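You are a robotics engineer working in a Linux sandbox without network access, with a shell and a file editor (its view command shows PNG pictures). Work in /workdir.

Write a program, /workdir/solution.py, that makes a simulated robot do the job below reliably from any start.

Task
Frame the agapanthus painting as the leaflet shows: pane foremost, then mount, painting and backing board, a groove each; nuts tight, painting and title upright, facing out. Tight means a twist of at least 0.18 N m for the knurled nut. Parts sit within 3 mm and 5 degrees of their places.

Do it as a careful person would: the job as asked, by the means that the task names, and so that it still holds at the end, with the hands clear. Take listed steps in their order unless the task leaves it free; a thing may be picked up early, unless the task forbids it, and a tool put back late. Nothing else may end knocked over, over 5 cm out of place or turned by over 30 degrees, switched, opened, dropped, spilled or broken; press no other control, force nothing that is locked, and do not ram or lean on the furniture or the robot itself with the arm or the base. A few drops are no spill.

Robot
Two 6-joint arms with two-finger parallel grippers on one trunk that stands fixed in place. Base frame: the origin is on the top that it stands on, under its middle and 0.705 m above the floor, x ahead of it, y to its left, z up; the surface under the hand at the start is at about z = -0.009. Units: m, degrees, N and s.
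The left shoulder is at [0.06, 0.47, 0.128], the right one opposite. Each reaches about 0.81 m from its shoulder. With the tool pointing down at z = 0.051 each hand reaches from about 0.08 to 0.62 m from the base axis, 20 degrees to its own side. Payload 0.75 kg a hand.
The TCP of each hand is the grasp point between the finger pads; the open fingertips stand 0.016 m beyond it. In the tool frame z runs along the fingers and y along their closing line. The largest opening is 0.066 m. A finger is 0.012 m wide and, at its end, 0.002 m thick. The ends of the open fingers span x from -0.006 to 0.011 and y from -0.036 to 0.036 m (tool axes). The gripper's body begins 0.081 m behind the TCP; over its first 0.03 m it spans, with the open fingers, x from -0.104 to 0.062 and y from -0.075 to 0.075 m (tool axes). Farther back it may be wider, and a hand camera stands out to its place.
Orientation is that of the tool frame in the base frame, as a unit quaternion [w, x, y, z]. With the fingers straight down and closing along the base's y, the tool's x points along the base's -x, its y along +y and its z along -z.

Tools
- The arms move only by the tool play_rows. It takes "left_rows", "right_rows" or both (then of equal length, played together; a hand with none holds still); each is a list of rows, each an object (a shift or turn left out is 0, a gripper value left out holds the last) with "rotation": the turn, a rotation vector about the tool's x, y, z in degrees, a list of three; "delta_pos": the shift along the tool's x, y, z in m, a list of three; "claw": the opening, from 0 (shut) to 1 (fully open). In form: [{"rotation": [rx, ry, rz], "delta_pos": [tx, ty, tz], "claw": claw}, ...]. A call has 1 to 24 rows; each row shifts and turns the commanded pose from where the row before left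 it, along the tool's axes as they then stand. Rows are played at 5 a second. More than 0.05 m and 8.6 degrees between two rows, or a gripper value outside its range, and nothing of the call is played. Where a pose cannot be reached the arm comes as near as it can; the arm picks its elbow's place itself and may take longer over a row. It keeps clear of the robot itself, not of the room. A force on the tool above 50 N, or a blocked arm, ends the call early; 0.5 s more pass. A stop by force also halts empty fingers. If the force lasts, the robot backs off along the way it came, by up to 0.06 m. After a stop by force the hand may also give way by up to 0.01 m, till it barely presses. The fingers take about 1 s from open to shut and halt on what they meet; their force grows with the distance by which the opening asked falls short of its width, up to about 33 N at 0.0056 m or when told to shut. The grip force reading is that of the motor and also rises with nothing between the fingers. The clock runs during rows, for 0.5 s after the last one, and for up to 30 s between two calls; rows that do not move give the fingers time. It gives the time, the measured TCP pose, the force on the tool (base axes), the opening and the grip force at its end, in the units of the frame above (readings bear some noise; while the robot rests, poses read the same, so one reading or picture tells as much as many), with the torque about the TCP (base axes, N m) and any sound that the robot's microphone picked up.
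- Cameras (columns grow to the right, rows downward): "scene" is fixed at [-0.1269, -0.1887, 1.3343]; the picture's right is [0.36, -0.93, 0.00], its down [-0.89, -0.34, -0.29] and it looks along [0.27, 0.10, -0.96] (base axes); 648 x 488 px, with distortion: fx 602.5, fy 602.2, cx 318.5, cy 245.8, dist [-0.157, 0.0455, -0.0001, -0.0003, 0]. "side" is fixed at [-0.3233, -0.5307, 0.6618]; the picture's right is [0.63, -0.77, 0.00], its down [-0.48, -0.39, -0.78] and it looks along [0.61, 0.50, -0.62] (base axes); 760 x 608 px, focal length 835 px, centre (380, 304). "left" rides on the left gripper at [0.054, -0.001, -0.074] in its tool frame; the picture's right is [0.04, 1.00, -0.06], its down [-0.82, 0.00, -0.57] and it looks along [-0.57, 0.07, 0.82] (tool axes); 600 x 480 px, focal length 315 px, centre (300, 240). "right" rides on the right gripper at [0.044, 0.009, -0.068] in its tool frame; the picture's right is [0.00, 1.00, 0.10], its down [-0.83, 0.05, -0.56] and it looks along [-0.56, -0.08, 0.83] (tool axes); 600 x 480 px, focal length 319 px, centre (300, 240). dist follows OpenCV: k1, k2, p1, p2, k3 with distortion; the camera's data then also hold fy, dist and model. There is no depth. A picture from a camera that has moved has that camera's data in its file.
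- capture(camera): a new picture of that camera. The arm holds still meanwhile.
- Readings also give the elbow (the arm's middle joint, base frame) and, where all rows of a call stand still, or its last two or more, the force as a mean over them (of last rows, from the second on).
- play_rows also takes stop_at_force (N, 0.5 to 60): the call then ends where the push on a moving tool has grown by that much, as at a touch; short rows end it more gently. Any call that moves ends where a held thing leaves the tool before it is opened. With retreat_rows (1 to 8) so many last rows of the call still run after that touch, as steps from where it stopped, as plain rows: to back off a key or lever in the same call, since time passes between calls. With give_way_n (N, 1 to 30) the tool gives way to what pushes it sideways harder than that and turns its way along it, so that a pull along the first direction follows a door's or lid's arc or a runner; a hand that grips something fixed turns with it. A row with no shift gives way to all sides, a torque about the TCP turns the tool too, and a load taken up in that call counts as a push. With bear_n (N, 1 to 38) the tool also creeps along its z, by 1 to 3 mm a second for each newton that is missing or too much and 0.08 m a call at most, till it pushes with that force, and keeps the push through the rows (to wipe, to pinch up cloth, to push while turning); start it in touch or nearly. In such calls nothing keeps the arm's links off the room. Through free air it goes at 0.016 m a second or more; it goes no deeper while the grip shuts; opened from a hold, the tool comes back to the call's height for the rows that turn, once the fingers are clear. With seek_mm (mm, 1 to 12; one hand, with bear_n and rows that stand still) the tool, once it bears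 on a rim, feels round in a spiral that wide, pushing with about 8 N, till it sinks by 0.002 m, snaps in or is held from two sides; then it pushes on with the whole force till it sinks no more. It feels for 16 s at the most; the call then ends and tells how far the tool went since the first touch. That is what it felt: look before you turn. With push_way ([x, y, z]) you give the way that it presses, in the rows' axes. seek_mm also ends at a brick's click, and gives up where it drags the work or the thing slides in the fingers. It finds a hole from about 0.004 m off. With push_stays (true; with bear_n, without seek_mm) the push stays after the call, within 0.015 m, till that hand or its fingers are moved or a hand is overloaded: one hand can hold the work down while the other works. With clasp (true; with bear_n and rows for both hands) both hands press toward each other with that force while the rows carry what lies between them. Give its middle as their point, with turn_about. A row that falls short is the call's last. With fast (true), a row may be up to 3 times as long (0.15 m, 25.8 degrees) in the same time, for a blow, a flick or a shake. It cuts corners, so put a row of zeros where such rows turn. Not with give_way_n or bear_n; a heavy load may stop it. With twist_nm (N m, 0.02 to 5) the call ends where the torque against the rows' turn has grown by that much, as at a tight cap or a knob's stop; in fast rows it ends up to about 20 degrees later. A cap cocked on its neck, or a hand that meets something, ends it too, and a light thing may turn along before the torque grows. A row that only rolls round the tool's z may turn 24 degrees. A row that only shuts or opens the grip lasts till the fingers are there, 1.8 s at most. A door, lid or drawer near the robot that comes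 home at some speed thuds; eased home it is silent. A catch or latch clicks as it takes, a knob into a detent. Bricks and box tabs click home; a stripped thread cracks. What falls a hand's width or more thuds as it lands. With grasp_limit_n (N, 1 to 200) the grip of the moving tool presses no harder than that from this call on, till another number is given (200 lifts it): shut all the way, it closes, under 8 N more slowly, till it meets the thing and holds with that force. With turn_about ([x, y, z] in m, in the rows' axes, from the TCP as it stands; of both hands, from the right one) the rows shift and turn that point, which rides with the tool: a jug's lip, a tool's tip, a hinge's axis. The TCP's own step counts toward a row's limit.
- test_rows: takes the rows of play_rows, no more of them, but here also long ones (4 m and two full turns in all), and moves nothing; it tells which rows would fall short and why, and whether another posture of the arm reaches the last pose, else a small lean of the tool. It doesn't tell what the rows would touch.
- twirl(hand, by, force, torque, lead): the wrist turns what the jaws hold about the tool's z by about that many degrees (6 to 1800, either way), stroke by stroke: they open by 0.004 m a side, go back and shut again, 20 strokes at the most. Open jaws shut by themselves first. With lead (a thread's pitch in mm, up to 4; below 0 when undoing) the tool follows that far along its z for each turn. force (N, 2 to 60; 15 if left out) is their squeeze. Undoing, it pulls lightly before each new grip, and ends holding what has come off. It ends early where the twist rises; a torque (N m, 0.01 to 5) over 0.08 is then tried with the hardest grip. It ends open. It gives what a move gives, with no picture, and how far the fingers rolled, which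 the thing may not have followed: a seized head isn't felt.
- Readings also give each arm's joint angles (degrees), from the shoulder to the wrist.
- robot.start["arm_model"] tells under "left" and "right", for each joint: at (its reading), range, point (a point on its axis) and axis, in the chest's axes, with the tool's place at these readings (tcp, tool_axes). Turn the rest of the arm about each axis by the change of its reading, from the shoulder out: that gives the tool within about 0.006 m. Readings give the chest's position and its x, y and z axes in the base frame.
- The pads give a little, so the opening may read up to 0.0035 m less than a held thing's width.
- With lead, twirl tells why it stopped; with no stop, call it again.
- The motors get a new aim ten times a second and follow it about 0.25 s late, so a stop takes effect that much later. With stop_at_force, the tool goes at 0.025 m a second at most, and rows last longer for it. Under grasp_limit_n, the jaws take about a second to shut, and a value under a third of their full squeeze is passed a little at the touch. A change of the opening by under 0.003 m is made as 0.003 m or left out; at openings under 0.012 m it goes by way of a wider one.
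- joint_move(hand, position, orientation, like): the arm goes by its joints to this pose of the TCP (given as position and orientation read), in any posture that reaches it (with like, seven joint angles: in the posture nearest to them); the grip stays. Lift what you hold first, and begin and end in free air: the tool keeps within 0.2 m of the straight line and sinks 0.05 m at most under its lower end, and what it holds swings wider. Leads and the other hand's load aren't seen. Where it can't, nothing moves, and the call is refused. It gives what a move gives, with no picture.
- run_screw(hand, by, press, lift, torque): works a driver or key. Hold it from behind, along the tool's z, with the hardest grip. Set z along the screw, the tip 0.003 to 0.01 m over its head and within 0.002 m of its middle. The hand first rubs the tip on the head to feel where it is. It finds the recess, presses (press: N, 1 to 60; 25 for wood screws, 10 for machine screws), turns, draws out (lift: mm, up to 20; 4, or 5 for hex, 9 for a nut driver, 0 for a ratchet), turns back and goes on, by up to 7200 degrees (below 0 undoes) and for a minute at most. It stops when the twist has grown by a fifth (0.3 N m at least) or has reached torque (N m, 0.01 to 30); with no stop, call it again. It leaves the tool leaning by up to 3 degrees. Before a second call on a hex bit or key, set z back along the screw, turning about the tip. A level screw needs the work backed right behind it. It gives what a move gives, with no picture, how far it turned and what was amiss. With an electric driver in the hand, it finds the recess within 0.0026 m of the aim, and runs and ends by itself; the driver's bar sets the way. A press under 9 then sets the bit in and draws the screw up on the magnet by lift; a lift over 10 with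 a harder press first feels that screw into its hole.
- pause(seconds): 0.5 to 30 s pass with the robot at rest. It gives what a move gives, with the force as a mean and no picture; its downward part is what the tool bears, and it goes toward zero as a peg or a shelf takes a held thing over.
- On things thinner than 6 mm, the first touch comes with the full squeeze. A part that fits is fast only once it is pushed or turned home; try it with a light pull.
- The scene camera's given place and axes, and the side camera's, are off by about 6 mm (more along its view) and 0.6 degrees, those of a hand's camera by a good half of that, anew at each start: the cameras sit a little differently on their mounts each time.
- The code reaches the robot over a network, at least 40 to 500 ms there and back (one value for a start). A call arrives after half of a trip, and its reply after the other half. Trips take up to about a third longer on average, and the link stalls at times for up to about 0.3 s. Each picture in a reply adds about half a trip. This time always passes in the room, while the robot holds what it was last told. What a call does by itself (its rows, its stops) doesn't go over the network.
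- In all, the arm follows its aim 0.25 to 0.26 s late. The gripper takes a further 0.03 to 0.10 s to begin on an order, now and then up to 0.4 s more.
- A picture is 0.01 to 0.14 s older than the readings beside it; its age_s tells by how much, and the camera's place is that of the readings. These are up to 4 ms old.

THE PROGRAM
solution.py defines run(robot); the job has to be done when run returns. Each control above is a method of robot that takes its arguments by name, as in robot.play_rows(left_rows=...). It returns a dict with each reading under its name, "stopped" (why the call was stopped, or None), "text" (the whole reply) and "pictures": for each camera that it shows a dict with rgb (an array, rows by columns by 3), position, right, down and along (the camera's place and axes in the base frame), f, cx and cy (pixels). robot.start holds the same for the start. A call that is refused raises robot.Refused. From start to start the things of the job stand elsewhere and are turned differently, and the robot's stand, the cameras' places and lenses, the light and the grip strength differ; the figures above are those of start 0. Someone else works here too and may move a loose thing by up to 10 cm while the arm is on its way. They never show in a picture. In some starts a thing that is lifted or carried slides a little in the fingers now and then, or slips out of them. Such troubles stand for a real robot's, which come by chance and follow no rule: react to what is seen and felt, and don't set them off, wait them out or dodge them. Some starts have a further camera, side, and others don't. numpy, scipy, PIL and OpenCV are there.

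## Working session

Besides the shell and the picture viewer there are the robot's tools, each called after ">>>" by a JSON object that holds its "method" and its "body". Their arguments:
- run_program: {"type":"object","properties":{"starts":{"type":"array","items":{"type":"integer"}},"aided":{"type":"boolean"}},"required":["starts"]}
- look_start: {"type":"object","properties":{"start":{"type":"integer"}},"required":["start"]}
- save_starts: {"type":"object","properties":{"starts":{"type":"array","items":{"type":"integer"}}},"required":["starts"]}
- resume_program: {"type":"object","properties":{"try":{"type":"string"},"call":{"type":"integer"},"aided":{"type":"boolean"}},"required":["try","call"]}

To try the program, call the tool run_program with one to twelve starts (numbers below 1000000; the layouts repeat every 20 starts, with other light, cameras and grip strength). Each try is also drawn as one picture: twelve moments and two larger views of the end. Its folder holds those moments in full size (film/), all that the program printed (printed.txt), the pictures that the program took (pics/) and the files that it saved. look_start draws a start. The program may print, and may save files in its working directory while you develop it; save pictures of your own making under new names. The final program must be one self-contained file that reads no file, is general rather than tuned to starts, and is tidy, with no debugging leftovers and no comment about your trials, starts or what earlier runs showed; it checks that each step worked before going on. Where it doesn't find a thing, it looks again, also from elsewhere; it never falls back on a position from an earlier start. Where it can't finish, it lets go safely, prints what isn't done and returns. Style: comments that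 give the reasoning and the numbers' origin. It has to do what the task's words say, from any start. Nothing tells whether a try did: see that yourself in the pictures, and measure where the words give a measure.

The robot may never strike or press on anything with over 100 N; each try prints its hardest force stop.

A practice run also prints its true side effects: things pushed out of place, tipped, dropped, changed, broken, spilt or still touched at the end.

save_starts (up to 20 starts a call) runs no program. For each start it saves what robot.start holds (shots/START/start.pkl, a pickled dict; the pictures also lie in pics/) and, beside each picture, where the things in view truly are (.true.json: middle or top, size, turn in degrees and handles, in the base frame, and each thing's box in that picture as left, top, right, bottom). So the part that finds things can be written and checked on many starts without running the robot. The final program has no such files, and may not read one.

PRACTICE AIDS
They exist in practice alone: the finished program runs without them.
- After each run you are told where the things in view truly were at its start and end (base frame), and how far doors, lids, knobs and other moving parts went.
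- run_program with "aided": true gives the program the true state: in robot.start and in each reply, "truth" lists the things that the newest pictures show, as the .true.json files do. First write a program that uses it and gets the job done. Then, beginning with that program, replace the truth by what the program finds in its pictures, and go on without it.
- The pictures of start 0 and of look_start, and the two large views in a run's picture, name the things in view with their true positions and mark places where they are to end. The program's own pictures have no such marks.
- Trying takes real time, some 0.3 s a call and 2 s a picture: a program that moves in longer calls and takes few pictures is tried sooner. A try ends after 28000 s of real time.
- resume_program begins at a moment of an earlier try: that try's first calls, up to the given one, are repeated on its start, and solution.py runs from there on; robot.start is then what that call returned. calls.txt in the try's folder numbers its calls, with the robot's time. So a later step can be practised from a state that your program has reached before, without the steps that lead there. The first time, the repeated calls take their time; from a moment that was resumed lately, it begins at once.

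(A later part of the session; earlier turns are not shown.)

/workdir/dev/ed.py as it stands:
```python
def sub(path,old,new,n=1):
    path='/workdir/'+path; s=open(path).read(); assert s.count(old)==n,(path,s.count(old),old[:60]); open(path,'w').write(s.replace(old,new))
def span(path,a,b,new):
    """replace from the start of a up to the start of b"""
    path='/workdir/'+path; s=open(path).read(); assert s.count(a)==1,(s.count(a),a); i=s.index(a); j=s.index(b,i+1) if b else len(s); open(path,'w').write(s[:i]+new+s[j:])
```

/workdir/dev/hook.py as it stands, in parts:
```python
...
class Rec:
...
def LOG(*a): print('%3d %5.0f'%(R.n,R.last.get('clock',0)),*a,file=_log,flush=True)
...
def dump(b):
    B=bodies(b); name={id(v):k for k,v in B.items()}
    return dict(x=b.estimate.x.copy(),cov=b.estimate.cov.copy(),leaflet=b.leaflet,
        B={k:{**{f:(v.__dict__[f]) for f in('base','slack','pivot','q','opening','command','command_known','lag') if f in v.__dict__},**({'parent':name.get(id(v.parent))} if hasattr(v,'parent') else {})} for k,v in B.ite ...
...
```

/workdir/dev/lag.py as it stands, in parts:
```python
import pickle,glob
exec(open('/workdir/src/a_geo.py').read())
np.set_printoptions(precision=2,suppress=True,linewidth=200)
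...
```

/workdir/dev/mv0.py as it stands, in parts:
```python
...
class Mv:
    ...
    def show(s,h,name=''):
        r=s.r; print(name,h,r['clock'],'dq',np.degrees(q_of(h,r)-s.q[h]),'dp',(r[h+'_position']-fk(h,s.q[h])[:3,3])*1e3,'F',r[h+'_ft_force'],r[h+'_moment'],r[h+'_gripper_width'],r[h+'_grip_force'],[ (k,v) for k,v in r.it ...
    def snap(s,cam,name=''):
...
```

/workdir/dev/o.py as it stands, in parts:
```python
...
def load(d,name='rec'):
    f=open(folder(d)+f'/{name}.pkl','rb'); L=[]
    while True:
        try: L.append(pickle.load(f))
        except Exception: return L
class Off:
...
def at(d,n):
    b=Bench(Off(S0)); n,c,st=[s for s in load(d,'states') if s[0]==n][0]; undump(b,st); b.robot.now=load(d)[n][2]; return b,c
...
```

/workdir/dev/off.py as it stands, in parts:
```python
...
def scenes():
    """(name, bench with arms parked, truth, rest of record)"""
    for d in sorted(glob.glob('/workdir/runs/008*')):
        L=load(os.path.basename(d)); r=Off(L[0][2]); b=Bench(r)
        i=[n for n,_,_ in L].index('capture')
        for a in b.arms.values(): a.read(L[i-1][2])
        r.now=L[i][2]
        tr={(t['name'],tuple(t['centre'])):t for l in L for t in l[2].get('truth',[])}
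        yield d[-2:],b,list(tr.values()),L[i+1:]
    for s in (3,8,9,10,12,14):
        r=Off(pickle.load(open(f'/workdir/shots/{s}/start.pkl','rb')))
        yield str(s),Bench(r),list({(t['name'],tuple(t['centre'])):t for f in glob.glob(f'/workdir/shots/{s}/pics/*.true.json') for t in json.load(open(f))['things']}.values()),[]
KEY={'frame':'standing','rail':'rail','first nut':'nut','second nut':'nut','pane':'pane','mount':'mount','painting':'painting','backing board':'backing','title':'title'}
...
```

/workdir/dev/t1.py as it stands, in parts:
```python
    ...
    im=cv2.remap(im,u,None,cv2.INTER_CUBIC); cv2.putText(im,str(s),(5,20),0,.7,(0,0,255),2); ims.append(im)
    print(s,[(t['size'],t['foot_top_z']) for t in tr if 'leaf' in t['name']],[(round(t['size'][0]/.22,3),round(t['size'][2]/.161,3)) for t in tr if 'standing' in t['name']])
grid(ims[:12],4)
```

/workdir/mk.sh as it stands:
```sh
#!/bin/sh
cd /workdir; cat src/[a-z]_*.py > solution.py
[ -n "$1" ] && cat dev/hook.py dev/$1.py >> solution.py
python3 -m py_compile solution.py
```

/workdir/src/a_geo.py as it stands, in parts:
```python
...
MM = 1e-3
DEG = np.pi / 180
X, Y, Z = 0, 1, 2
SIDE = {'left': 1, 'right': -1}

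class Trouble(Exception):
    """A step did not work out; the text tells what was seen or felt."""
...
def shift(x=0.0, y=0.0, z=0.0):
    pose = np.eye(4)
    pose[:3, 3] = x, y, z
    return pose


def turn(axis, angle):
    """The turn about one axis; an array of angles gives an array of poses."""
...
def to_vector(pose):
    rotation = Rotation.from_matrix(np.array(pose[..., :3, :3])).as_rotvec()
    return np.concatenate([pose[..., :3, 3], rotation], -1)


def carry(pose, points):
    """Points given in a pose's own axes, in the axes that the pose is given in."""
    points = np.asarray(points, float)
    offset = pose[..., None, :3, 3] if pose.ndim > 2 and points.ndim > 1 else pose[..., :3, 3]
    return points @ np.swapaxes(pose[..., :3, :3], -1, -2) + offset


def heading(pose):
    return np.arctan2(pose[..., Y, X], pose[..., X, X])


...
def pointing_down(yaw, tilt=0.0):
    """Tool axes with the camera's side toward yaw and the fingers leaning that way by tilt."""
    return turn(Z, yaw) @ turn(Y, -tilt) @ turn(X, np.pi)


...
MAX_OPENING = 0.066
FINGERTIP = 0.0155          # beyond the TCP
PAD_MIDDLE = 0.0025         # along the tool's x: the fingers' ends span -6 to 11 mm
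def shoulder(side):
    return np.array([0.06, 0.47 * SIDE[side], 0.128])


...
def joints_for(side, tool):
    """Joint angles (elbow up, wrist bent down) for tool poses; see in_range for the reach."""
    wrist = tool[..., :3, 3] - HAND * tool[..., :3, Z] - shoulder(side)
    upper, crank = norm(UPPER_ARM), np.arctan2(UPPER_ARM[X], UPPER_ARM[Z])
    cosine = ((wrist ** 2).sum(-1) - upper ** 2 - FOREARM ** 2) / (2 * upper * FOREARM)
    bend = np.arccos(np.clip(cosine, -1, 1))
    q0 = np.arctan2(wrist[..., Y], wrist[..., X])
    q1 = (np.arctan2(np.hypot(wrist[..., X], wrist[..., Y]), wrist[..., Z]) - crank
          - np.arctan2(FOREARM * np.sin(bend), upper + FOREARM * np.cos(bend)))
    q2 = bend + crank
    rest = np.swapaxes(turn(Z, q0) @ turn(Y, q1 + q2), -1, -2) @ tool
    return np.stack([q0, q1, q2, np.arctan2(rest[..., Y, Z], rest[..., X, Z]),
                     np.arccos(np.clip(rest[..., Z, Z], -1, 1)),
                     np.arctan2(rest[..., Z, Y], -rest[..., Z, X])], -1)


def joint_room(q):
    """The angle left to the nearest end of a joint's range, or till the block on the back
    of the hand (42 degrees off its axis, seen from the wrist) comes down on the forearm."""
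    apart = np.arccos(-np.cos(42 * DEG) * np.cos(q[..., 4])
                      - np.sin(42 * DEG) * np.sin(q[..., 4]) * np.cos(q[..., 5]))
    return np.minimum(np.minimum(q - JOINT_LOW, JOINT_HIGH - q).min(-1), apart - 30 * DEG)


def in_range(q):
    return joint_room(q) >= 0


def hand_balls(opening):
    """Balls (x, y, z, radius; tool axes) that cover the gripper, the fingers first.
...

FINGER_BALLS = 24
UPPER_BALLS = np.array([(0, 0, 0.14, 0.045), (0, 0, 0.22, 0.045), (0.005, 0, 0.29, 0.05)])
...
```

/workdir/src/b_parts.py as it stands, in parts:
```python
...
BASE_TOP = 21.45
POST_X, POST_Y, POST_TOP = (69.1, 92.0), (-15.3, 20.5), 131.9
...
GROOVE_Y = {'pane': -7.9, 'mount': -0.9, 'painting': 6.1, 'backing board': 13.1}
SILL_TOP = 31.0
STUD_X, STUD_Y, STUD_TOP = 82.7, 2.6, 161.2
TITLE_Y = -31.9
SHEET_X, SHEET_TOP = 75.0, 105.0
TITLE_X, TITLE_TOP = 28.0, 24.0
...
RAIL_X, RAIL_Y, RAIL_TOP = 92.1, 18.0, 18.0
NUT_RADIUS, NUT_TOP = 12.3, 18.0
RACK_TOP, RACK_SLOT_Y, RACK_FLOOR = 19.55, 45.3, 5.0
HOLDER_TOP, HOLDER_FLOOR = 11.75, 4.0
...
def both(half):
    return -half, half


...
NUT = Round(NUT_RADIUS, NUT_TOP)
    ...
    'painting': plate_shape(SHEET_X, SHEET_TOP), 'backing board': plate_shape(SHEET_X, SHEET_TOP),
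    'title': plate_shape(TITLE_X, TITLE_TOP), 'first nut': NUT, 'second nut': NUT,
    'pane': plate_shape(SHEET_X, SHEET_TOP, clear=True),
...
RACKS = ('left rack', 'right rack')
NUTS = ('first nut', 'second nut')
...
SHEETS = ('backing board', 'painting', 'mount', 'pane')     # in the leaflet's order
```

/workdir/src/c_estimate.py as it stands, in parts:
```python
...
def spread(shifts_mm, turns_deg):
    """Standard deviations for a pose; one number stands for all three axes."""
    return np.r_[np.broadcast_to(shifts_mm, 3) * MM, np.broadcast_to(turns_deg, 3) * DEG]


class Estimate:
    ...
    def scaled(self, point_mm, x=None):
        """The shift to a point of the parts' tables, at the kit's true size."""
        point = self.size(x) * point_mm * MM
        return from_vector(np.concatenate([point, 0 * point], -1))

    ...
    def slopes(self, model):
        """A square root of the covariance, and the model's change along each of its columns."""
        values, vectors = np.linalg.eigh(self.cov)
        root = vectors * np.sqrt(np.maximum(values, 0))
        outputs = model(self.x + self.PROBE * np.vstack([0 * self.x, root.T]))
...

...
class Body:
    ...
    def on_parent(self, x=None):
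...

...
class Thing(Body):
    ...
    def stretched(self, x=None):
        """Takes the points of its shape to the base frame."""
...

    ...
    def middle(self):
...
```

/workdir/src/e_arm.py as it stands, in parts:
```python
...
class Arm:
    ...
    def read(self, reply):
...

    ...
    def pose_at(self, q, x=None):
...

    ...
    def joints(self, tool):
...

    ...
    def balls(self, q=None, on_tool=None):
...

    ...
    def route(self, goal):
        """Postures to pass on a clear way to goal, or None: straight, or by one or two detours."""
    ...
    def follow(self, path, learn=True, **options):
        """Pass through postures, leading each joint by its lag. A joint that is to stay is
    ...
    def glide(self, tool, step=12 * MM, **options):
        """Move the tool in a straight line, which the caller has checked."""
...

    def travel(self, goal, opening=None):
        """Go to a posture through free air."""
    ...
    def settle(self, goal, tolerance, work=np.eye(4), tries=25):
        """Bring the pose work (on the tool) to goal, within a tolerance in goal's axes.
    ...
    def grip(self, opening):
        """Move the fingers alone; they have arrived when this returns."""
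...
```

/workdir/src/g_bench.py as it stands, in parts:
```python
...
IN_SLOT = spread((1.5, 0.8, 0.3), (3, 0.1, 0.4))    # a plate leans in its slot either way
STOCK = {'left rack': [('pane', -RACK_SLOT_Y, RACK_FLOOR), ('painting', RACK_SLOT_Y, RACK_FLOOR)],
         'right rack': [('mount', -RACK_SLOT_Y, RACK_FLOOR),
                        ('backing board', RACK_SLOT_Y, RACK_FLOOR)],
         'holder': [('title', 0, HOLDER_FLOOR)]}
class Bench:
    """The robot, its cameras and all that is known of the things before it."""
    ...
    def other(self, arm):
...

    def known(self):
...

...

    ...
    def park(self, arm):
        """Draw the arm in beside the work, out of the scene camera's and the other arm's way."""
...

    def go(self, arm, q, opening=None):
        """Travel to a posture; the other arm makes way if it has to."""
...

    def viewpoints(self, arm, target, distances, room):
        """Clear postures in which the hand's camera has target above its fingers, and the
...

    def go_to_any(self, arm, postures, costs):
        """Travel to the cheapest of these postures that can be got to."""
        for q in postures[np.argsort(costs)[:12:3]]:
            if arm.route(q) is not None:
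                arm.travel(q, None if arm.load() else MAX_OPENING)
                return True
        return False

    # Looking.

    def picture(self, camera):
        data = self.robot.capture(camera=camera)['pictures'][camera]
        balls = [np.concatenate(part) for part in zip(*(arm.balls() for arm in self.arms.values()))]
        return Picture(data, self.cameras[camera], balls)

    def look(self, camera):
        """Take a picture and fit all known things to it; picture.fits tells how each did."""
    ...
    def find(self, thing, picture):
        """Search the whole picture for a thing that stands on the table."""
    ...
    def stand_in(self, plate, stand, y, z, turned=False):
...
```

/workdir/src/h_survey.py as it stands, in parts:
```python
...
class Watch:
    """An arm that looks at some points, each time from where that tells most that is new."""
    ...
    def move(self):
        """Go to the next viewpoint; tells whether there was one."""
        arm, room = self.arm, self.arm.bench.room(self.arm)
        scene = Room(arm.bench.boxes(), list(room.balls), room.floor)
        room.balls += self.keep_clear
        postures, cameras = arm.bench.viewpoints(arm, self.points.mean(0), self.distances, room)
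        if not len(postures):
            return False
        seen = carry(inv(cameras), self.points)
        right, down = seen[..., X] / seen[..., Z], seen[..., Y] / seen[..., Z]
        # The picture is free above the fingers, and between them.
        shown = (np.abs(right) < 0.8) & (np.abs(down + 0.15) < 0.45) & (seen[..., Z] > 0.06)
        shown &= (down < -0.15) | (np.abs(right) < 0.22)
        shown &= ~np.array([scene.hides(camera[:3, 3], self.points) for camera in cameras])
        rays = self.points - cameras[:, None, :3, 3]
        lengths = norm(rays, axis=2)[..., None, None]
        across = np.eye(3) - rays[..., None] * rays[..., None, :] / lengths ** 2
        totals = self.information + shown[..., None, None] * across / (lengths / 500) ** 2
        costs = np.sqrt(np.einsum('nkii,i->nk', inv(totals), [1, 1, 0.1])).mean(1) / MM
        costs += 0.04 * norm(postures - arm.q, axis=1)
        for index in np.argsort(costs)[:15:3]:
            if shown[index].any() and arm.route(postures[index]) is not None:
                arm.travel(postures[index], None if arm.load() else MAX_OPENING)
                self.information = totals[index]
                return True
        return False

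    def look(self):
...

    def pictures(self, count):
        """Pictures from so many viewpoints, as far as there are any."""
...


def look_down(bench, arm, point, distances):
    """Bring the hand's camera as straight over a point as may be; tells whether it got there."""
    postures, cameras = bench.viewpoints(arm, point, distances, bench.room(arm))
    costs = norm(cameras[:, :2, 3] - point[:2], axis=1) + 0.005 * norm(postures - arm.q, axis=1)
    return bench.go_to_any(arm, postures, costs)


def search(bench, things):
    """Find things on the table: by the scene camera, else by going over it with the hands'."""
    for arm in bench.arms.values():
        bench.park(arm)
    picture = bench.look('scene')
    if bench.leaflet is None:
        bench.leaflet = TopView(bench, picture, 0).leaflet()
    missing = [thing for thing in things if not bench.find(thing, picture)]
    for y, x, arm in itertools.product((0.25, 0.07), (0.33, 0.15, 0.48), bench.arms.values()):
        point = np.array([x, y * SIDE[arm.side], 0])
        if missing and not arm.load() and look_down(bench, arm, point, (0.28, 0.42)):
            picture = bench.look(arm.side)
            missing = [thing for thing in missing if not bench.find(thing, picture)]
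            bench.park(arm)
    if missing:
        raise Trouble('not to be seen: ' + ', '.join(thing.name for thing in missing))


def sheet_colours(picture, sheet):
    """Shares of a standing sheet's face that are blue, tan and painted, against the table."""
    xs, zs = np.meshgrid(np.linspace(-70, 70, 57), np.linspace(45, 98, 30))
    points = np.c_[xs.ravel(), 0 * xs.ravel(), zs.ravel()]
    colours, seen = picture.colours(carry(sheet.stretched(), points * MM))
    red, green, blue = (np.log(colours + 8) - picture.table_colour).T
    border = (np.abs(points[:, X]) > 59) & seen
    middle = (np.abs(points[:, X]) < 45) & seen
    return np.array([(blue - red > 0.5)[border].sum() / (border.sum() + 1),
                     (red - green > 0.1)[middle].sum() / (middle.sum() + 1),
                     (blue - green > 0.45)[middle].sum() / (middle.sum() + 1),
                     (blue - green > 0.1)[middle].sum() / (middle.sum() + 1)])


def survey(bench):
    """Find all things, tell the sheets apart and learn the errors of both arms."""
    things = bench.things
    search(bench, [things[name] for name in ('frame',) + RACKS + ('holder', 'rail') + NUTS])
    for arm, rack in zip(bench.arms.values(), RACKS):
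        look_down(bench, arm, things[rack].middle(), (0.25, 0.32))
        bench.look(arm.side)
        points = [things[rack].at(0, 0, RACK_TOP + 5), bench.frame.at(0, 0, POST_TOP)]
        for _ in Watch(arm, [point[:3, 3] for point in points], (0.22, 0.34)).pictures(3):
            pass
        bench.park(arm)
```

```bash
cd /workdir && python3 - <<'E'
import sys; sys.path.insert(0,'dev')
from ed import *
span('src/h_survey.py','def look_down','def search','''def look_from(arm, way, point, distances):
    """A picture of a point, taken as nearly as may be from that way; None if out of reach."""
    postures, cameras = arm.bench.viewpoints(arm, point, distances, arm.bench.room(arm))
    ways = cameras[:, :3, 3] - point
    costs = norm(ways / norm(ways, axis=1, keepdims=True) - np.divide(way, norm(way)), axis=1)
    if arm.bench.go_to_any(arm, postures, costs + 0.02 * norm(postures - arm.q, axis=1)) is None:
        return None
    return arm.bench.look(arm.side)


''')
sub('src/h_survey.py','''        for index in np.argsort(costs)[:15:3]:
            if shown[index].any() and arm.route(postures[index]) is not None:
                arm.travel(postures[index], None if arm.load() else MAX_OPENING)
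                self.information = totals[index]
                return True
        return False
''','''        index = arm.bench.go_to_any(arm, postures, np.where(shown.any(1), costs, np.inf))
        if index is not None:
            self.information = totals[index]
        return index is not None
''')
span('src/g_bench.py','    def go_to_any','    # Looking.','''    def go_to_any(self, arm, postures, costs):
        """Travel to the cheapest of these postures that can be got to; gives its index or None."""
        for index in np.argsort(costs)[:15:3]:
            if np.isfinite(costs[index]) and arm.route(postures[index]) is not None:
                arm.travel(postures[index], None if arm.load() else MAX_OPENING)
                return index
        return None

''')
span('src/h_survey.py','    for y, x, arm in',None,'''    for y, x, arm in itertools.product((0.25, 0.07), (0.33, 0.15, 0.48), bench.arms.values()):
        if missing and not arm.load():
            picture = look_from(arm, UP, np.array([x, y * SIDE[arm.side], 0]), (0.28, 0.42))
            missing = [thing for thing in missing if not (picture and bench.find(thing, picture))]
            bench.park(arm)
    if missing:
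        raise Trouble('not to be seen: ' + ', '.join(thing.name for thing in missing))


# How the sheets look against the table, as logarithms: blue over red, red over green (doubled)
# and brightness (a third, as it changes with the shade). The pane is nearly the table itself.
SHEET_LOOKS = {'mount': (0.8, -0.7, -0.33), 'backing board': (-0.33, 0.36, -0.2),
               'painting': (0.1, -0.06, 0.09), 'pane': (0.05, -0.14, -0.1)}


def face_colours(picture, plate, half_x, zs):
    """Logarithms of red, green and blue over a part of a plate's face, less the table's."""
    points = np.stack(np.meshgrid(np.linspace(-half_x, half_x, 60), 0, np.linspace(*zs, 15)), -1)
    colours, seen = picture.colours(carry(plate.stretched(), points.reshape(-1, 3) * MM))
    table = np.median(picture.rgb[np.isinf(picture.robot_depth)], axis=0)
    return np.log((colours[seen] + 8) / (table + 8)).T


def tell_sheets_apart(bench):
    """Seen from over a rack's middle, neither of its sheets hides the other."""
    slots, looks = [], []
    for arm, name in zip(bench.arms.values(), RACKS):
        rack = bench.things[name]
        picture = look_from(arm, UP, rack.middle(), (0.25, 0.32))
        for sheet, y, z in STOCK[name]:
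            colours = picture and face_colours(picture, bench.things[sheet], 72, (91, 102))
            if colours is None or not colours.size:
                raise Trouble(f'the sheets in the {name} cannot be seen')
            red, green, blue = colours
            slots.append((rack, y, z))
            looks.append(np.median([blue - red, 2 * (red - green), colours.mean(0) / 3], axis=1))
    order = min(itertools.permutations(SHEETS),
                key=lambda names: norm(np.subtract([SHEET_LOOKS[name] for name in names], looks)))
    for name, slot in zip(order, slots):
        bench.stand_in(bench.things[name], *slot)


def survey(bench):
    """Find all things, tell the sheets apart and learn the errors of both arms."""
    things = bench.things
    search(bench, [things[name] for name in ('frame',) + RACKS + ('holder', 'rail') + NUTS])
    tell_sheets_apart(bench)
    for arm, rack in zip(bench.arms.values(), RACKS):
        bench.park(bench.other(arm))
        points = [things[rack].at(0, 0, RACK_TOP + 5), bench.frame.at(0, 0, POST_TOP)]
        list(Watch(arm, [point[:3, 3] for point in points], (0.22, 0.34)).pictures(3))
''')
sub('src/a_geo.py',"SIDE = {","UP = np.array([0.0, 0.0, 1.0])\nSIDE = {")
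sub('src/a_geo.py',"bend = np.arccos(np.clip(cosine, -1, 1))","bend = np.arccos(np.clip(cosine, -1, 1)) - np.maximum(cosine - 1, 0)    # < 0: out of reach")
sub('src/a_geo.py','''def in_range(q):
    return joint_room(q) >= 0


''','')
sub('src/a_geo.py',"see in_range for the reach","joint_room tells the reach")
sub('src/b_parts.py',"SILL_TOP = 31.0","SILL_TOP, GROOVE_FLOOR = 31.0, 26.0")
sub('src/b_parts.py',"TITLE_Y = -31.9","TITLE_Y, TITLE_FLOOR = -31.9, 13.5")
E
cat > src/i_plan.py <<'E'


# ------------------------------------------------------------------------------- planning

LIFT = 45                   # mm: parts are taken from straight above, and lifted so far
WORKABLE, EASY = 0.25, 0.6  # see ease()


class Hold:
    """The ways to grip a kind of part: where the fingertips may go (mm in its axes), how the
    tool may be turned and leant (degrees), and how wide the part is there (mm)."""

    def __init__(self, xs, y, z, yaws, tilts, best_tilt, width, opening, pad=PAD_MIDDLE):
        xs, yaws, self.tilts = np.array(list(itertools.product(xs, yaws, tilts)), float).T
        # The fingertip is 9 mm wide; z is meant for its lower corner.
        self.tips = np.c_[xs, y + 0 * xs, z + 4.5 * np.abs(np.sin(self.tilts * DEG))]
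        self.turns = pointing_down(yaws * DEG, self.tilts * DEG) @ shift(-pad, 0, -FINGERTIP)
        self.dislike = 0.25 * (xs / 50) ** 2 + 0.1 * ((self.tilts - best_tilt) / 30) ** 2
        self.width, self.opening = width * MM, opening * MM

    def grasps(self, estimate):
        return estimate.scaled(self.tips) @ self.turns


# Leant by 35 degrees, the hand's camera looks straight down.
SHEET_HOLD = Hold(range(-45, 46, 15), 0, SHEET_TOP - 14, (0, 180), range(-30, 66, 6), 30, 3, 26)
NUT_HOLD = Hold([0], 0, 4, range(0, 360, 20), (0, 15, 30, 45), 0, 2 * NUT_RADIUS, 46, pad=0)
HOLDS = {
    **dict.fromkeys(SHEETS, SHEET_HOLD), **dict.fromkeys(NUTS, NUT_HOLD),
    'rail': Hold(range(-45, 46, 15), 0, 4, (0, 180), range(-30, 61, 6), 30, 2 * RAIL_Y, 56),
    # Across its faces the gripper's body would meet the frame, so the title is held by its ends.
    'title': Hold([0], 0, 11.5, (90, 270), range(-60, 61, 3), 39, 2 * TITLE_X, 66),
    'frame': Hold((-80, 80), STUD_Y, POST_TOP - 22, (0, 180), range(0, 71, 10), 40, 35.8, 60),
}


class Seat:
    """A place for a part, at a point (mm) of its stand. Heights above it, in mm: where the
    part enters (0 on a flat top), where it is let go, and where it is clear to be carried."""

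    def __init__(self, stand, point, yaw=0.0, mouth=0.0, let_go=0.5, clear=LIFT):
        self.stand, self.point, self.yaw = stand, np.array(point, float), yaw
        self.mouth, self.let_go, self.clear = mouth, let_go, clear

    def pose(self, height=0.0, x=None):
        offset = self.stand.estimate.scaled(self.point + height * UP, x)
        return self.stand.pose(x) @ offset @ turn(Z, self.yaw)


def upright(pose):
    return shift(*pose[:3, 3]) @ turn(Z, heading(pose))


def ease(arm, poses, grasps, on_tool, room):
    """How well the arm takes each grasp through these poses of the part: 0 at the limit, and
    1 with 12 degrees left in each joint, 4 mm round the fingers' ends and 20 mm round the rest."""
    q = arm.joints(np.array(poses) @ grasps[:, None])
    result = np.minimum(joint_room(q).min(1) / (12 * DEG), 1)
    result[np.abs(np.diff(q, axis=1)).max((1, 2)) > 40 * DEG] = -9      # a joint would flip over
    gaps = room.gaps(*arm.balls(q[result > 0], on_tool)).min(1)
    gaps = np.minimum(gaps[:, :TIP_BALLS].min(1) / (4 * MM), gaps[:, TIP_BALLS:].min(1) / (20 * MM))
    result[result > 0] = np.minimum(result[result > 0], gaps)
    return result


def ease_of_taking(arm, thing):
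    hold, pose = HOLDS[thing.name], upright(thing.pose())
    poses = [shift(z=height * MM) @ pose for height in (0, LIFT / 2, LIFT)]
    return ease(arm, poses, hold.grasps(arm.estimate), hand_balls(hold.opening),
                arm.bench.room(without=[thing]))


def ease_of_putting(arm, thing, seat):
    hold = HOLDS[thing.name]
    poses = [seat.pose(height) for height in np.linspace(seat.let_go, seat.clear, 4)]
    on_tool, allowed = hand_balls(hold.opening), True
    if hold is NUT_HOLD and seat.mouth:     # the upright hand will roll round on the stud
        on_tool, allowed = rolled(on_tool), hold.tilts == 0
    room = arm.bench.room(without=[thing])
    return np.where(allowed, ease(arm, poses, hold.grasps(arm.estimate), on_tool, room), -9)


def rolled(balls):
    """These balls, and those that the gripper's body sweeps when it rolls."""
    body = balls[FINGER_BALLS:][norm(balls[FINGER_BALLS:, :2], axis=1) > 0.05]
    return np.vstack([balls] + [np.c_[carry(turn(Z, angle * DEG), body[:, :3]), body[:, 3]]
                                for angle in range(30, 360, 30)])


class Plan:
    """The best arm, grasp and seat for bringing a thing to one of these seats."""

    def __init__(self, bench, thing, seats):
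        self.thing, self.hold, self.ease, best = thing, HOLDS[thing.name], -np.inf, -np.inf
        for arm in bench.arms.values():
            taking = ease_of_taking(arm, thing)
            for seat in seats if taking.max() > 0 else ():
                putting = ease_of_putting(arm, thing, seat)
                least = np.minimum(taking, putting)
                scores = least + 0.1 * (taking + putting) + (least > WORKABLE) - self.hold.dislike
                if scores.max() > best:
                    best, self.arm, self.seat = scores.max(), arm, seat
                    self.ease = least[scores.argmax()]
                    self.grasp = self.hold.grasps(bench.estimate)[scores.argmax()]


def frame_seats(frame, name, end=0):
    """Where a part belongs in the frame; one without a front may go in either way round."""
    if name in SHEETS:
        # The fingers stay above the other sheets, so this one slides the last bit by itself.
        return [Seat(frame, (0, GROOVE_Y[name], GROOVE_FLOOR), yaw, POST_TOP - GROOVE_FLOOR, 16,
                     STUD_TOP - GROOVE_FLOOR + 15)
                for yaw in ((0,) if name == 'painting' else (0, np.pi))]
    if name == 'rail':
        return [Seat(frame, (0, STUD_Y, POST_TOP), yaw, STUD_TOP - POST_TOP, clear=55)
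                for yaw in (0, np.pi)]
    if name == 'title':
        return [Seat(frame, (0, TITLE_Y, TITLE_FLOOR), 0, BASE_TOP - TITLE_FLOOR, clear=35)]
    top = POST_TOP + RAIL_TOP
    return [Seat(frame, (end * STUD_X, STUD_Y, top), yaw * DEG, STUD_TOP - top, clear=35)
            for yaw in range(0, 360, 60)]
E
sed -i 's/^FINGER_BALLS = 24/TIP_BALLS, FINGER_BALLS = 16, 24/' src/a_geo.py
cat > dev/world.py <<'E'
"""benches built from the truth"""
exec(open('/workdir/dev/o.py').read())
KEY={'frame':'standing','rail':'rail','first nut':'nut','second nut':'nut','pane':'pane','mount':'mount','painting':'painting','backing board':'backing','title':'title'}
def truth(s): return list({(t['name'],tuple(t['centre'][:2])):t for f in glob.glob(f'/workdir/shots/{s}/pics/*.true.json') for t in json.load(open(f))['things']}.values())
def world(s,robot=None):
    b=Bench(robot or Off(pickle.load(open(f'/workdir/shots/{s}/start.pkl','rb')))); T=truth(s); e=b.estimate
    g=lambda n:[t for t in T if KEY.get(n,n) in t['name']]
    F=g('frame')[0]; z=F['foot_top_z'][0]; b.table.base=shift(z=z); e.x[e.size_slot]=F['size'][0]/.22-1,F['size'][2]/.1612-1; e.cov*=1e-4
    def put(n,c,yaw): t=b.things[n]; t.parent=b.table; t.base=shift(c[0],c[1],0)@turn(Z,yaw*DEG); return t
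    for n in('frame','rail'): put(n,g(n)[0]['centre'],g(n)[0]['yaw'])
    for n,t in zip(NUTS,g('nut')): put(n,t['centre'],0)
    def stand(n,r,y,z): t=b.things[n]; t.parent=r; t.base=e.scaled((0,y,z))
    t=g('title')[0]; stand('title',put('holder',t['centre'],t['yaw']),0,HOLDER_FLOOR)
    S=sorted(SHEETS,key=lambda n:-g(n)[0]['centre'][1])
    for r,ns in zip(RACKS,(S[:2],S[2:])):
        ns.sort(key=lambda n:g(n)[0]['centre'][0]); R=put(r,np.mean([g(n)[0]['centre'] for n in ns],0),t['yaw'])
        for n,y in zip(ns,both(RACK_SLOT_Y)): stand(n,R,y,RACK_FLOOR)
    if g('leaflet'):
        L=g('leaflet')[0]; b.leaflet=shift(*L['centre'][:2],z)@turn(Z,L['yaw']*DEG)@shift(y=-L['size'][1]/2)
    else: b.leaflet=shift(max(t.middle()[0]+(.12 if t is b.frame else .05) for t in b.known()),0,z)@turn(Z,-np.pi/2)
    return b
def seat_it(b,t,seat): t.parent=seat.stand; t.base=inv(seat.stand.pose())@seat.pose()
E
cat > /tmp/t.py <<'E'
exec(open('/workdir/dev/world.py').read())
for s in range(20):
    b=world(s); out='%2d'%s; t0=time.time()
    ends=sorted((1,-1),key=lambda e:b.frame.at(e*80,0,0)[1,3]); nuts=sorted(NUTS,key=lambda n:b.things[n].middle()[1])
    for n,e in [(n,0) for n in SHEETS+('rail',)]+list(zip(nuts,ends))+[('title',0)]:
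        t=b.things[n]; S=frame_seats(b.frame,n,e); p=Plan(b,t,S)
        tk=max(ease_of_taking(a,t).max() for a in b.arms.values()); pt=max(ease_of_putting(a,t,u).max() for a in b.arms.values() for u in S)
        if p.ease>WORKABLE: out+=' |%s %.1f %3d %3d'%(p.arm.side[0],p.ease,carry(p.grasp,[PAD_MIDDLE,0,FINGERTIP])[0]/MM,np.arcsin(p.grasp[2,0])/DEG)
        else: out+=' |** %4.1f %4.1f '%(tk,pt)
        seat_it(b,t,S[0])
    print(out,'%.1f'%(time.time()-t0))
E
OMP_NUM_THREADS=1 python3 /tmp/t.py
```

```text
 0 |r 1.0   0  24 |l 1.0   0  29 |r 0.5   0  24 |l 0.5   0  24 |r 1.0   0  29 |r 1.0   2   0 |**  0.5  1.0  |r 0.9   0  42 1.1
 1 |r 0.5 -14  48 |l 0.8   0  36 |r 0.6 -14  42 |l 0.6   0  29 |l 1.0   0  29 |**  0.4 -1.3  |l 1.0   0   0 |r 1.0   0  42 0.8
 2 |**  1.0  1.0  |l 1.0   0  29 |l 0.4 -14  36 |l 0.5   0  18 |l 1.0   0  18 |**  1.0 -2.2  |l 0.4  -1   0 |r 0.8   0  39 0.9
 3 |r 1.0   0 -24 |l 1.0   0  29 |r 0.4   0  42 |l 0.5   0  24 |l 1.0  14 -12 |r 1.0  -2   0 |l 1.0   2   0 |**  1.0  1.0  1.2
 4 |**  1.0  1.0  |l 1.0   0  29 |l 0.5   0  29 |l 0.5   0  18 |l 1.0   0  18 |**  1.0 -2.4  |l 1.0  -1   0 |**  0.9  0.9  0.8
 5 |l 1.0   0  29 |l 1.0   0  12 |r 0.5   0  18 |r 0.5   0  18 |l 0.9   0  18 |r 0.9   2   0 |**  0.3  1.0  |**  0.9  0.1  1.2
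 6 |l 0.6  14  48 |l 1.0   0  29 |l 0.5 -14  29 |l 0.5   0  18 |l 1.0   0  18 |**  1.0  1.0  |**  1.0  1.0  |**  0.9  0.9  1.3
 7 |r 1.0   0 -24 |l 1.0   0  12 |r 0.3   0  42 |l 0.4   0  18 |l 0.9   0  18 |r 0.9   0   0 |**  0.6  1.0  |**  0.8 -0.1  1.1
 8 |r 0.8  13  24 |l 1.0  27 -18 |r 0.5   0  18 |r 0.5   0  18 |r 0.9  41  29 |r 0.9   2   0 |r 0.6   2   0 |**  0.9 -0.0  1.2
 9 |r 1.0   0  29 |l 1.0   0  29 |r 0.5   0  29 |l 0.6   0  24 |l 1.0   0  29 |r 1.0   2   0 |l 1.0   2   0 |r 0.9   0  42 1.0
10 |r 0.9   0  29 |l 0.6  14  42 |r 0.6   0  29 |l 0.6   0  36 |l 1.0   0  29 |r 0.5   1   0 |**  1.0  0.1  |r 1.0   0  42 0.8
11 |l 0.7   0  36 |l 0.9   0  36 |r 0.4   0  48 |r 0.4   0  42 |l 1.0   0  29 |**  1.0 -1.7  |l 1.0   2   0 |r 1.0   0  42 0.8
12 |r 1.0   0  29 |l 1.0   0  29 |r 0.4   0  24 |l 0.5   0  18 |l 0.9   0  18 |r 0.9  -1   0 |l 0.8   0   0 |r 0.8   0  39 1.2
13 |r 1.0  14 -29 |l 1.0   0  24 |l 0.4 -14  29 |l 0.5  14  24 |l 0.9   0  18 |r 0.6   2   0 |l 0.9   1   0 |**  0.9 -0.7  0.9
14 |r 1.0   0  29 |l 1.0   0  29 |r 0.4   0  24 |l 0.4   0  18 |l 0.9   0  18 |r 0.9  -1   0 |l 0.9  -1   0 |r 0.7   0  39 1.3
15 |l 1.0 -30 -24 |l 1.0   0  29 |l 0.5   0  18 |l 0.5   0  18 |l 1.0   0  18 |l 1.0  -2   0 |l 1.0  -2   0 |**  0.9  0.9  1.2
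16 |r 1.0   0  29 |l 1.0   0  29 |r 0.5   0  24 |l 0.5   0  18 |l 0.9   0  18 |r 0.7   1   0 |** -0.1  1.0  |r 0.8   0  39 1.1
17 |l 0.8  13  42 |l 1.0   0  29 |l 0.4   0  24 |l 0.4   0  18 |l 0.9   0  18 |**  1.0  1.0  |l 0.9  -2   0 |**  0.9  0.8  1.3
18 |r 0.4 -14  54 |l 1.0   0  29 |l 0.4 -14  36 |l 0.5   0  18 |l 0.9   0  18 |**  1.0 -1.2  |l 0.9   0   0 |**  0.9  0.9  1.0
19 |r 0.3  46 -29 |l 1.0   0  36 |l 0.5 -15  29 |l 0.5   0  24 |l 1.0   0  18 |**  1.0 -1.3  |l 1.0   0   0 |**  0.9  0.8  0.9
```

```bash
cd /workdir && python3 - <<'E'
import sys; sys.path.insert(0,'dev')
from ed import *
sub('src/i_plan.py','SHEET_TOP - 14,','SHEET_TOP - 13,')
sub('src/i_plan.py','GROOVE_FLOOR, 16,','GROOVE_FLOOR, 17,')
span('src/i_plan.py','def ease(','def rolled','''def raised(q, point, side, height):
    """The posture that raises a point of the hand by the shoulder joint alone. That is the one
    move that the other joints' sticking does not spoil, and near the frame's top it is plumb."""
    lever = norm(point[:2] - shoulder(side)[:2])
    return q - np.multiply.outer(height / lever, np.eye(6)[1])


def ease(arm, q, on_tool, room):
    """How well the arm passes each row of postures: 0 at the limit, and 1 with 12 degrees left
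    in each joint, 4 mm round the fingers' ends and 20 mm round the rest."""
    result = np.minimum(joint_room(q).min(1) / (12 * DEG), 1)
    result[np.abs(np.diff(q, axis=1)).max((1, 2)) > 40 * DEG] = -9      # a joint would flip over
    gaps = room.gaps(*arm.balls(q[result > 0], on_tool)).min(1)
    gaps = np.minimum(gaps[:, :TIP_BALLS].min(1) / (4 * MM), gaps[:, TIP_BALLS:].min(1) / (20 * MM))
    result[result > 0] = np.minimum(result[result > 0], gaps)
    return result


def ease_of_taking(arm, thing):
    hold, pose = HOLDS[thing.name], upright(thing.pose())
    poses = np.array([shift(z=height * MM) @ pose for height in (0, LIFT / 2, LIFT)])
    return ease(arm, arm.joints(poses @ hold.grasps(arm.estimate)[:, None]),
                hand_balls(hold.opening), arm.bench.room(without=[thing]))


def ease_of_putting(arm, thing, seat):
    hold = HOLDS[thing.name]
    heights = seat.let_go, (seat.let_go + seat.mouth) / 2, seat.mouth, seat.clear
    q = np.stack([seat.posture(arm, hold.grasps(arm.estimate), height) for height in heights], 1)
    on_tool, allowed = hand_balls(hold.opening), True
    if hold is NUT_HOLD and seat.mouth:     # the upright hand will roll round on the stud
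        on_tool, allowed = rolled(on_tool), hold.tilts == 0
    return np.where(allowed, ease(arm, q, on_tool, arm.bench.room(without=[thing])), -9)


''')
sub('src/i_plan.py','''@ turn(Z, self.yaw)
''','''@ turn(Z, self.yaw)

    def posture(self, arm, grasp, height):
        """The posture that holds the part so high over its place."""
        straight = min(height, self.mouth or height)
        pose = self.pose(straight)
        return raised(arm.joints(pose @ grasp), pose[:3, 3], arm.side, (height - straight) * MM)
''')
E
cat > src/j_handle.py <<'E'


# ------------------------------------------------------------------------------- handling

HOVER = 3.5                 # mm over the mouth, while aiming
IN_GRIP = spread(1.2, 2)    # how a part may shift when the fingers shut, or slide later


def take(plan):
    """Grip a thing and lift it."""
    arm, thing, bench = plan.arm, plan.thing, plan.arm.bench

    def tool(height):
        pose = thing.pose()
        tip = (plan.grasp @ shift(z=FINGERTIP))[:3, 3]
        return shift(*(carry(pose, tip) - carry(upright(pose), tip) + height * MM * UP)) @ upright(pose) @ plan.grasp

    bench.go(arm, arm.joints(tool(LIFT)), plan.hold.opening)
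    bench.look(arm.side)
    arm.glide(tool(22))
    arm.settle(tool(22), spread(1.5, 1.5))
    bench.look(arm.side)
    arm.glide(tool(1.5), 6 * MM)
    arm.settle(tool(0), spread(0.9, 1))
    arm.grip(0)
    tip = (inv(thing.pose()) @ arm.pose() @ shift(z=FINGERTIP - 3 * MM))[:3, 3]
    thing.put(arm, IN_GRIP, pivot=tip)
    LOG('gripped', arm.opening, R.last[arm.side + '_grip_force'])
    bench.look(arm.side)
    arm.glide(shift(z=LIFT * MM) @ arm.pose(), 6 * MM, learn=False)


def key_points(thing):
    """Where a part meets the mouth of its place first, in mm."""
    half = {'rail': STUD_X, 'title': TITLE_X - 2}.get(thing.name, (SHEET_X - 2) * (thing.name in SHEETS))
    return np.array([(-half, 0, 0), (half, 0, 0)])


def put_in(plan):
    arm, thing, seat, bench = plan.arm, plan.thing, plan.seat, plan.arm.bench

    def posture(height):
        return seat.posture(arm, inv(thing.on_parent()), height)

    def rel():
        return to_vector(inv(seat.pose(seat.mouth)) @ thing.pose()) / spread(1, 1)

    def doubt():
        return norm(bench.estimate.slopes(lambda x: carry(inv(seat.pose(seat.mouth, x)) @ thing.pose(x), key_points(thing) * MM))[1], axis=1) / MM

    def look(*sides):
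        for side in sides:
            bench.look(side)
            LOG('   rel', rel(), 'doubt', np.round(doubt() * 10).astype(int), 'inhand', to_vector(plan.grasp @ thing.on_parent()) / spread(1, 1))

    bench.go(arm, posture(seat.clear))
    keep_clear = [arm.balls(posture(height)) for height in np.linspace(0, seat.clear, 5)]
    watch = Watch(bench.other(arm), carry(seat.pose(seat.mouth + 2), key_points(thing) * MM), keep_clear=keep_clear)
    watch.move()
    look(watch.arm.side, arm.side)
    arm.follow(np.linspace(arm.q, posture(seat.mouth + 9), 6)[1:])
    look(watch.arm.side)
    watch.move()
    for _ in range(2):
        look(watch.arm.side, arm.side)
        arm.settle(arm.pose_at(posture(seat.mouth + HOVER)) @ thing.on_parent(),
                   spread((0.5, 0.5, 1.3), (1.5, 0.6, 0.35 if thing.shape is not NUT else 10)), thing.on_parent())
    look(watch.arm.side)
    for _ in range(3):
        height = rel()[Z]
        if height < -5:
            break
        arm.follow(raised(arm.q, thing.pose()[:3, 3], arm.side, np.linspace(0, -7 - height, 4)[1:] * MM), learn=False)
        LOG('   dip', rel(), R.last[arm.side + '_ft_force'])
    look(watch.arm.side, arm.side)
    if thing.shape is NUT:
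        return
    arm.glide(seat.pose(seat.let_go) @ inv(thing.on_parent()), 6 * MM, learn=False)
    look(watch.arm.side)
    arm.grip(min(plan.hold.width + 14 * MM, MAX_OPENING))
    thing.put(seat.stand, spread((0.6, 0.4, 3), 0.4), lambda x: seat.pose(0, x))
    arm.glide(shift(z=LIFT * MM) @ arm.pose(), 8 * MM, learn=False)
    look(watch.arm.side, arm.side)
E
cat > dev/t_job.py <<'E'

def run(robot):
    global R
    R=Rec(robot); b=Bench(R)
    try:
        survey(b)
        for n in SHEETS+('rail',):
            LOG('=====',n); pickle.dump(dump(b),open('ck%d.pkl'%R.n,'wb'))
            p=Plan(b,b.things[n],frame_seats(b.frame,n)); take(p); put_in(p)
        pickle.dump(dump(b),open('ck%d.pkl'%R.n,'wb'))
    except Trouble as e: print(e)
E
./mk.sh t_job; OMP_NUM_THREADS=1 python3 /tmp/t.py
```

```text
 0 |r 1.0   0  24 |l 1.0   0  29 |r 1.0   0  29 |l 1.0   0  24 |r 1.0   0  29 |r 1.0   2   0 |**  0.5  1.0  |r 0.9   0  42 1.2
 1 |r 0.8 -14  42 |l 1.0   0  29 |r 0.8   0  36 |l 1.0   0  24 |l 1.0   0  29 |**  0.4  0.3  |l 1.0   2   0 |r 1.0   0  42 0.9
 2 |r 0.5 -14  54 |l 1.0   0  29 |l 0.7   0  42 |l 1.0   0  18 |l 1.0   0  18 |**  1.0 -1.9  |l 0.4  -1   0 |r 0.8   0  39 0.9
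 3 |r 1.0   0 -18 |l 1.0   0  29 |r 1.0   0 -18 |l 1.0   0  29 |l 1.0  14 -12 |r 1.0  -2   0 |l 1.0   2   0 |**  1.0  1.0  1.2
 4 |**  1.0  1.0  |l 1.0   0  29 |l 1.0   0  29 |l 1.0   0  18 |l 1.0   0  18 |**  1.0 -2.1  |l 1.0  -1   0 |**  0.9  0.9  0.8
 5 |l 1.0   0  29 |l 1.0   0  12 |r 0.9   0  18 |r 0.9   0  18 |l 0.9   0  18 |r 0.9   2   0 |**  0.3  1.0  |**  0.9  0.2  1.3
 6 |l 0.7  14  48 |l 1.0   0  29 |l 0.9   0  36 |l 1.0   0  18 |l 1.0   0  18 |**  1.0  1.0  |**  1.0  1.0  |**  0.9  0.9  1.3
 7 |r 1.0   0 -18 |l 1.0   0  12 |r 0.9   0 -18 |l 0.9   0  18 |l 0.9   0  18 |r 0.9   0   0 |**  0.6  1.0  |**  0.8 -0.0  1.2
 8 |r 0.8  13  24 |l 1.0  13 -18 |r 1.0   0  18 |r 1.0   0  18 |r 0.9  41  29 |r 0.9   2   0 |r 0.9   1   0 |**  0.9 -0.1  1.2
 9 |r 1.0   0  29 |l 1.0   0  29 |r 1.0   0  29 |l 1.0   0  29 |l 1.0   0  29 |r 1.0   2   0 |l 1.0   2   0 |r 0.9   0  42 1.0
10 |r 1.0   0  24 |l 0.8   0  36 |r 1.0   0  29 |l 1.0   0  29 |l 1.0   0  29 |r 0.5   1   0 |l 1.0   0   0 |r 1.0   0  42 0.9
11 |l 1.0   0  29 |l 1.0   0  29 |r 0.7   0  42 |r 0.8   0  36 |l 1.0   0  29 |**  1.0 -1.4  |l 1.0   2   0 |r 1.0   0  42 0.8
12 |r 1.0   0  29 |l 1.0   0  29 |r 0.9   0  18 |l 0.9   0  18 |l 0.9   0  18 |r 0.9  -1   0 |l 0.8   0   0 |r 0.8   0  39 1.1
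13 |r 1.0 -14 -24 |l 1.0   0  24 |l 0.7 -14  29 |l 0.9   0  18 |l 0.9   0  18 |r 0.9   2   0 |l 0.9   1   0 |**  0.9 -0.5  0.9
14 |r 1.0   0  29 |l 1.0   0  29 |r 0.9   0  18 |l 0.9   0  18 |l 0.9   0  18 |r 0.9  -1   0 |l 0.9  -1   0 |r 0.7   0  39 1.2
15 |l 1.0 -30 -24 |l 1.0   0  29 |l 1.0   0  18 |l 1.0   0  18 |l 1.0   0  18 |l 1.0  -2   0 |l 1.0  -2   0 |**  0.9  0.9  1.1
16 |r 1.0   0  29 |l 1.0   0  29 |r 0.9   0  18 |l 0.9   0  18 |l 0.9   0  18 |r 0.7   1   0 |** -0.1  1.0  |r 0.8   0  39 1.1
17 |l 0.8  13  42 |l 1.0   0  29 |l 0.9   0  24 |l 0.9   0  18 |l 0.9   0  18 |**  1.0  1.0  |l 0.9  -2   0 |**  0.9  0.8  1.2
18 |r 0.7 -14  48 |l 1.0   0  29 |l 0.8  14  42 |l 0.9   0  18 |l 0.9   0  18 |**  1.0  0.1  |l 0.9   0   0 |**  0.9  0.9  1.0
19 |r 0.8  30 -29 |l 1.0   0  29 |l 1.0 -30 -29 |l 1.0   0  18 |l 1.0   0  18 |**  1.0 -0.4  |l 1.0   0   0 |**  0.9  0.8  0.9
```

>>> {"method": "run_program", "body": {"starts": [29], "aided": true}}

```text
start 29: the program ran to its end; ended at 425 s after 215 calls; force stops 2, the hardest at 62 N; side effects: the hand isn't clear of frame mount; frame mount went on too early; picture: runs/010_start29/film.png
truly, at the start (base frame, m): standing frame middle [0.351, 0.026, 0.079], turned -96.0 degrees; acrylic pane middle [0.303, 0.276, 0.055], turned -87.0 degrees; blue window mount middle [0.329, -0.207, 0.055], turned -87.0 degrees; agapanthus painting middle [0.393, 0.28, 0.055], turned -87.0 degrees; backing board middle [0.416, -0.203, 0.055], turned -87.0 degrees; top rail middle [0.216, 0.055, 0.005], turned 53.0 degrees; title plate middle [0.257, -0.21, 0.012], turned -87.0 degrees; knurled nut middle [0.451, 0.284, 0.005], turned 162.0 degrees; knurled nut middle [0.193, -0.282, 0.005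], turned -141.0 degrees; framing leaflet middle [0.622, 0.104, 0.132], turned -91.0 degrees
truly, at the end (base frame, m): standing frame middle [0.352, 0.025, 0.079], turned -96.0 degrees; acrylic pane middle [0.344, 0.027, 0.083], turned -96.0 degrees; blue window mount middle [0.348, 0.029, 0.154], turned -98.0 degrees; agapanthus painting middle [0.358, 0.024, 0.083], turned -96.0 degrees; backing board middle [0.364, 0.024, 0.083], turned -96.0 degrees; top rail middle [0.216, 0.055, 0.005], turned 53.0 degrees; title plate middle [0.257, -0.21, 0.012], turned -87.0 degrees; knurled nut middle [0.451, 0.284, 0.005], turned 162.0 degrees; knurled nut middle [0.193, -0.282, 0.005], turned -141.0 degrees; framing leaflet middle [0.622, 0.104, 0.132], turned -91.0 degrees
the left arm was stopped on its way: stopped in row 8 (left hand): the force on the tool passed its limit at 62 N (the readings are from after the stop); the commanded pose is now the measured one
```

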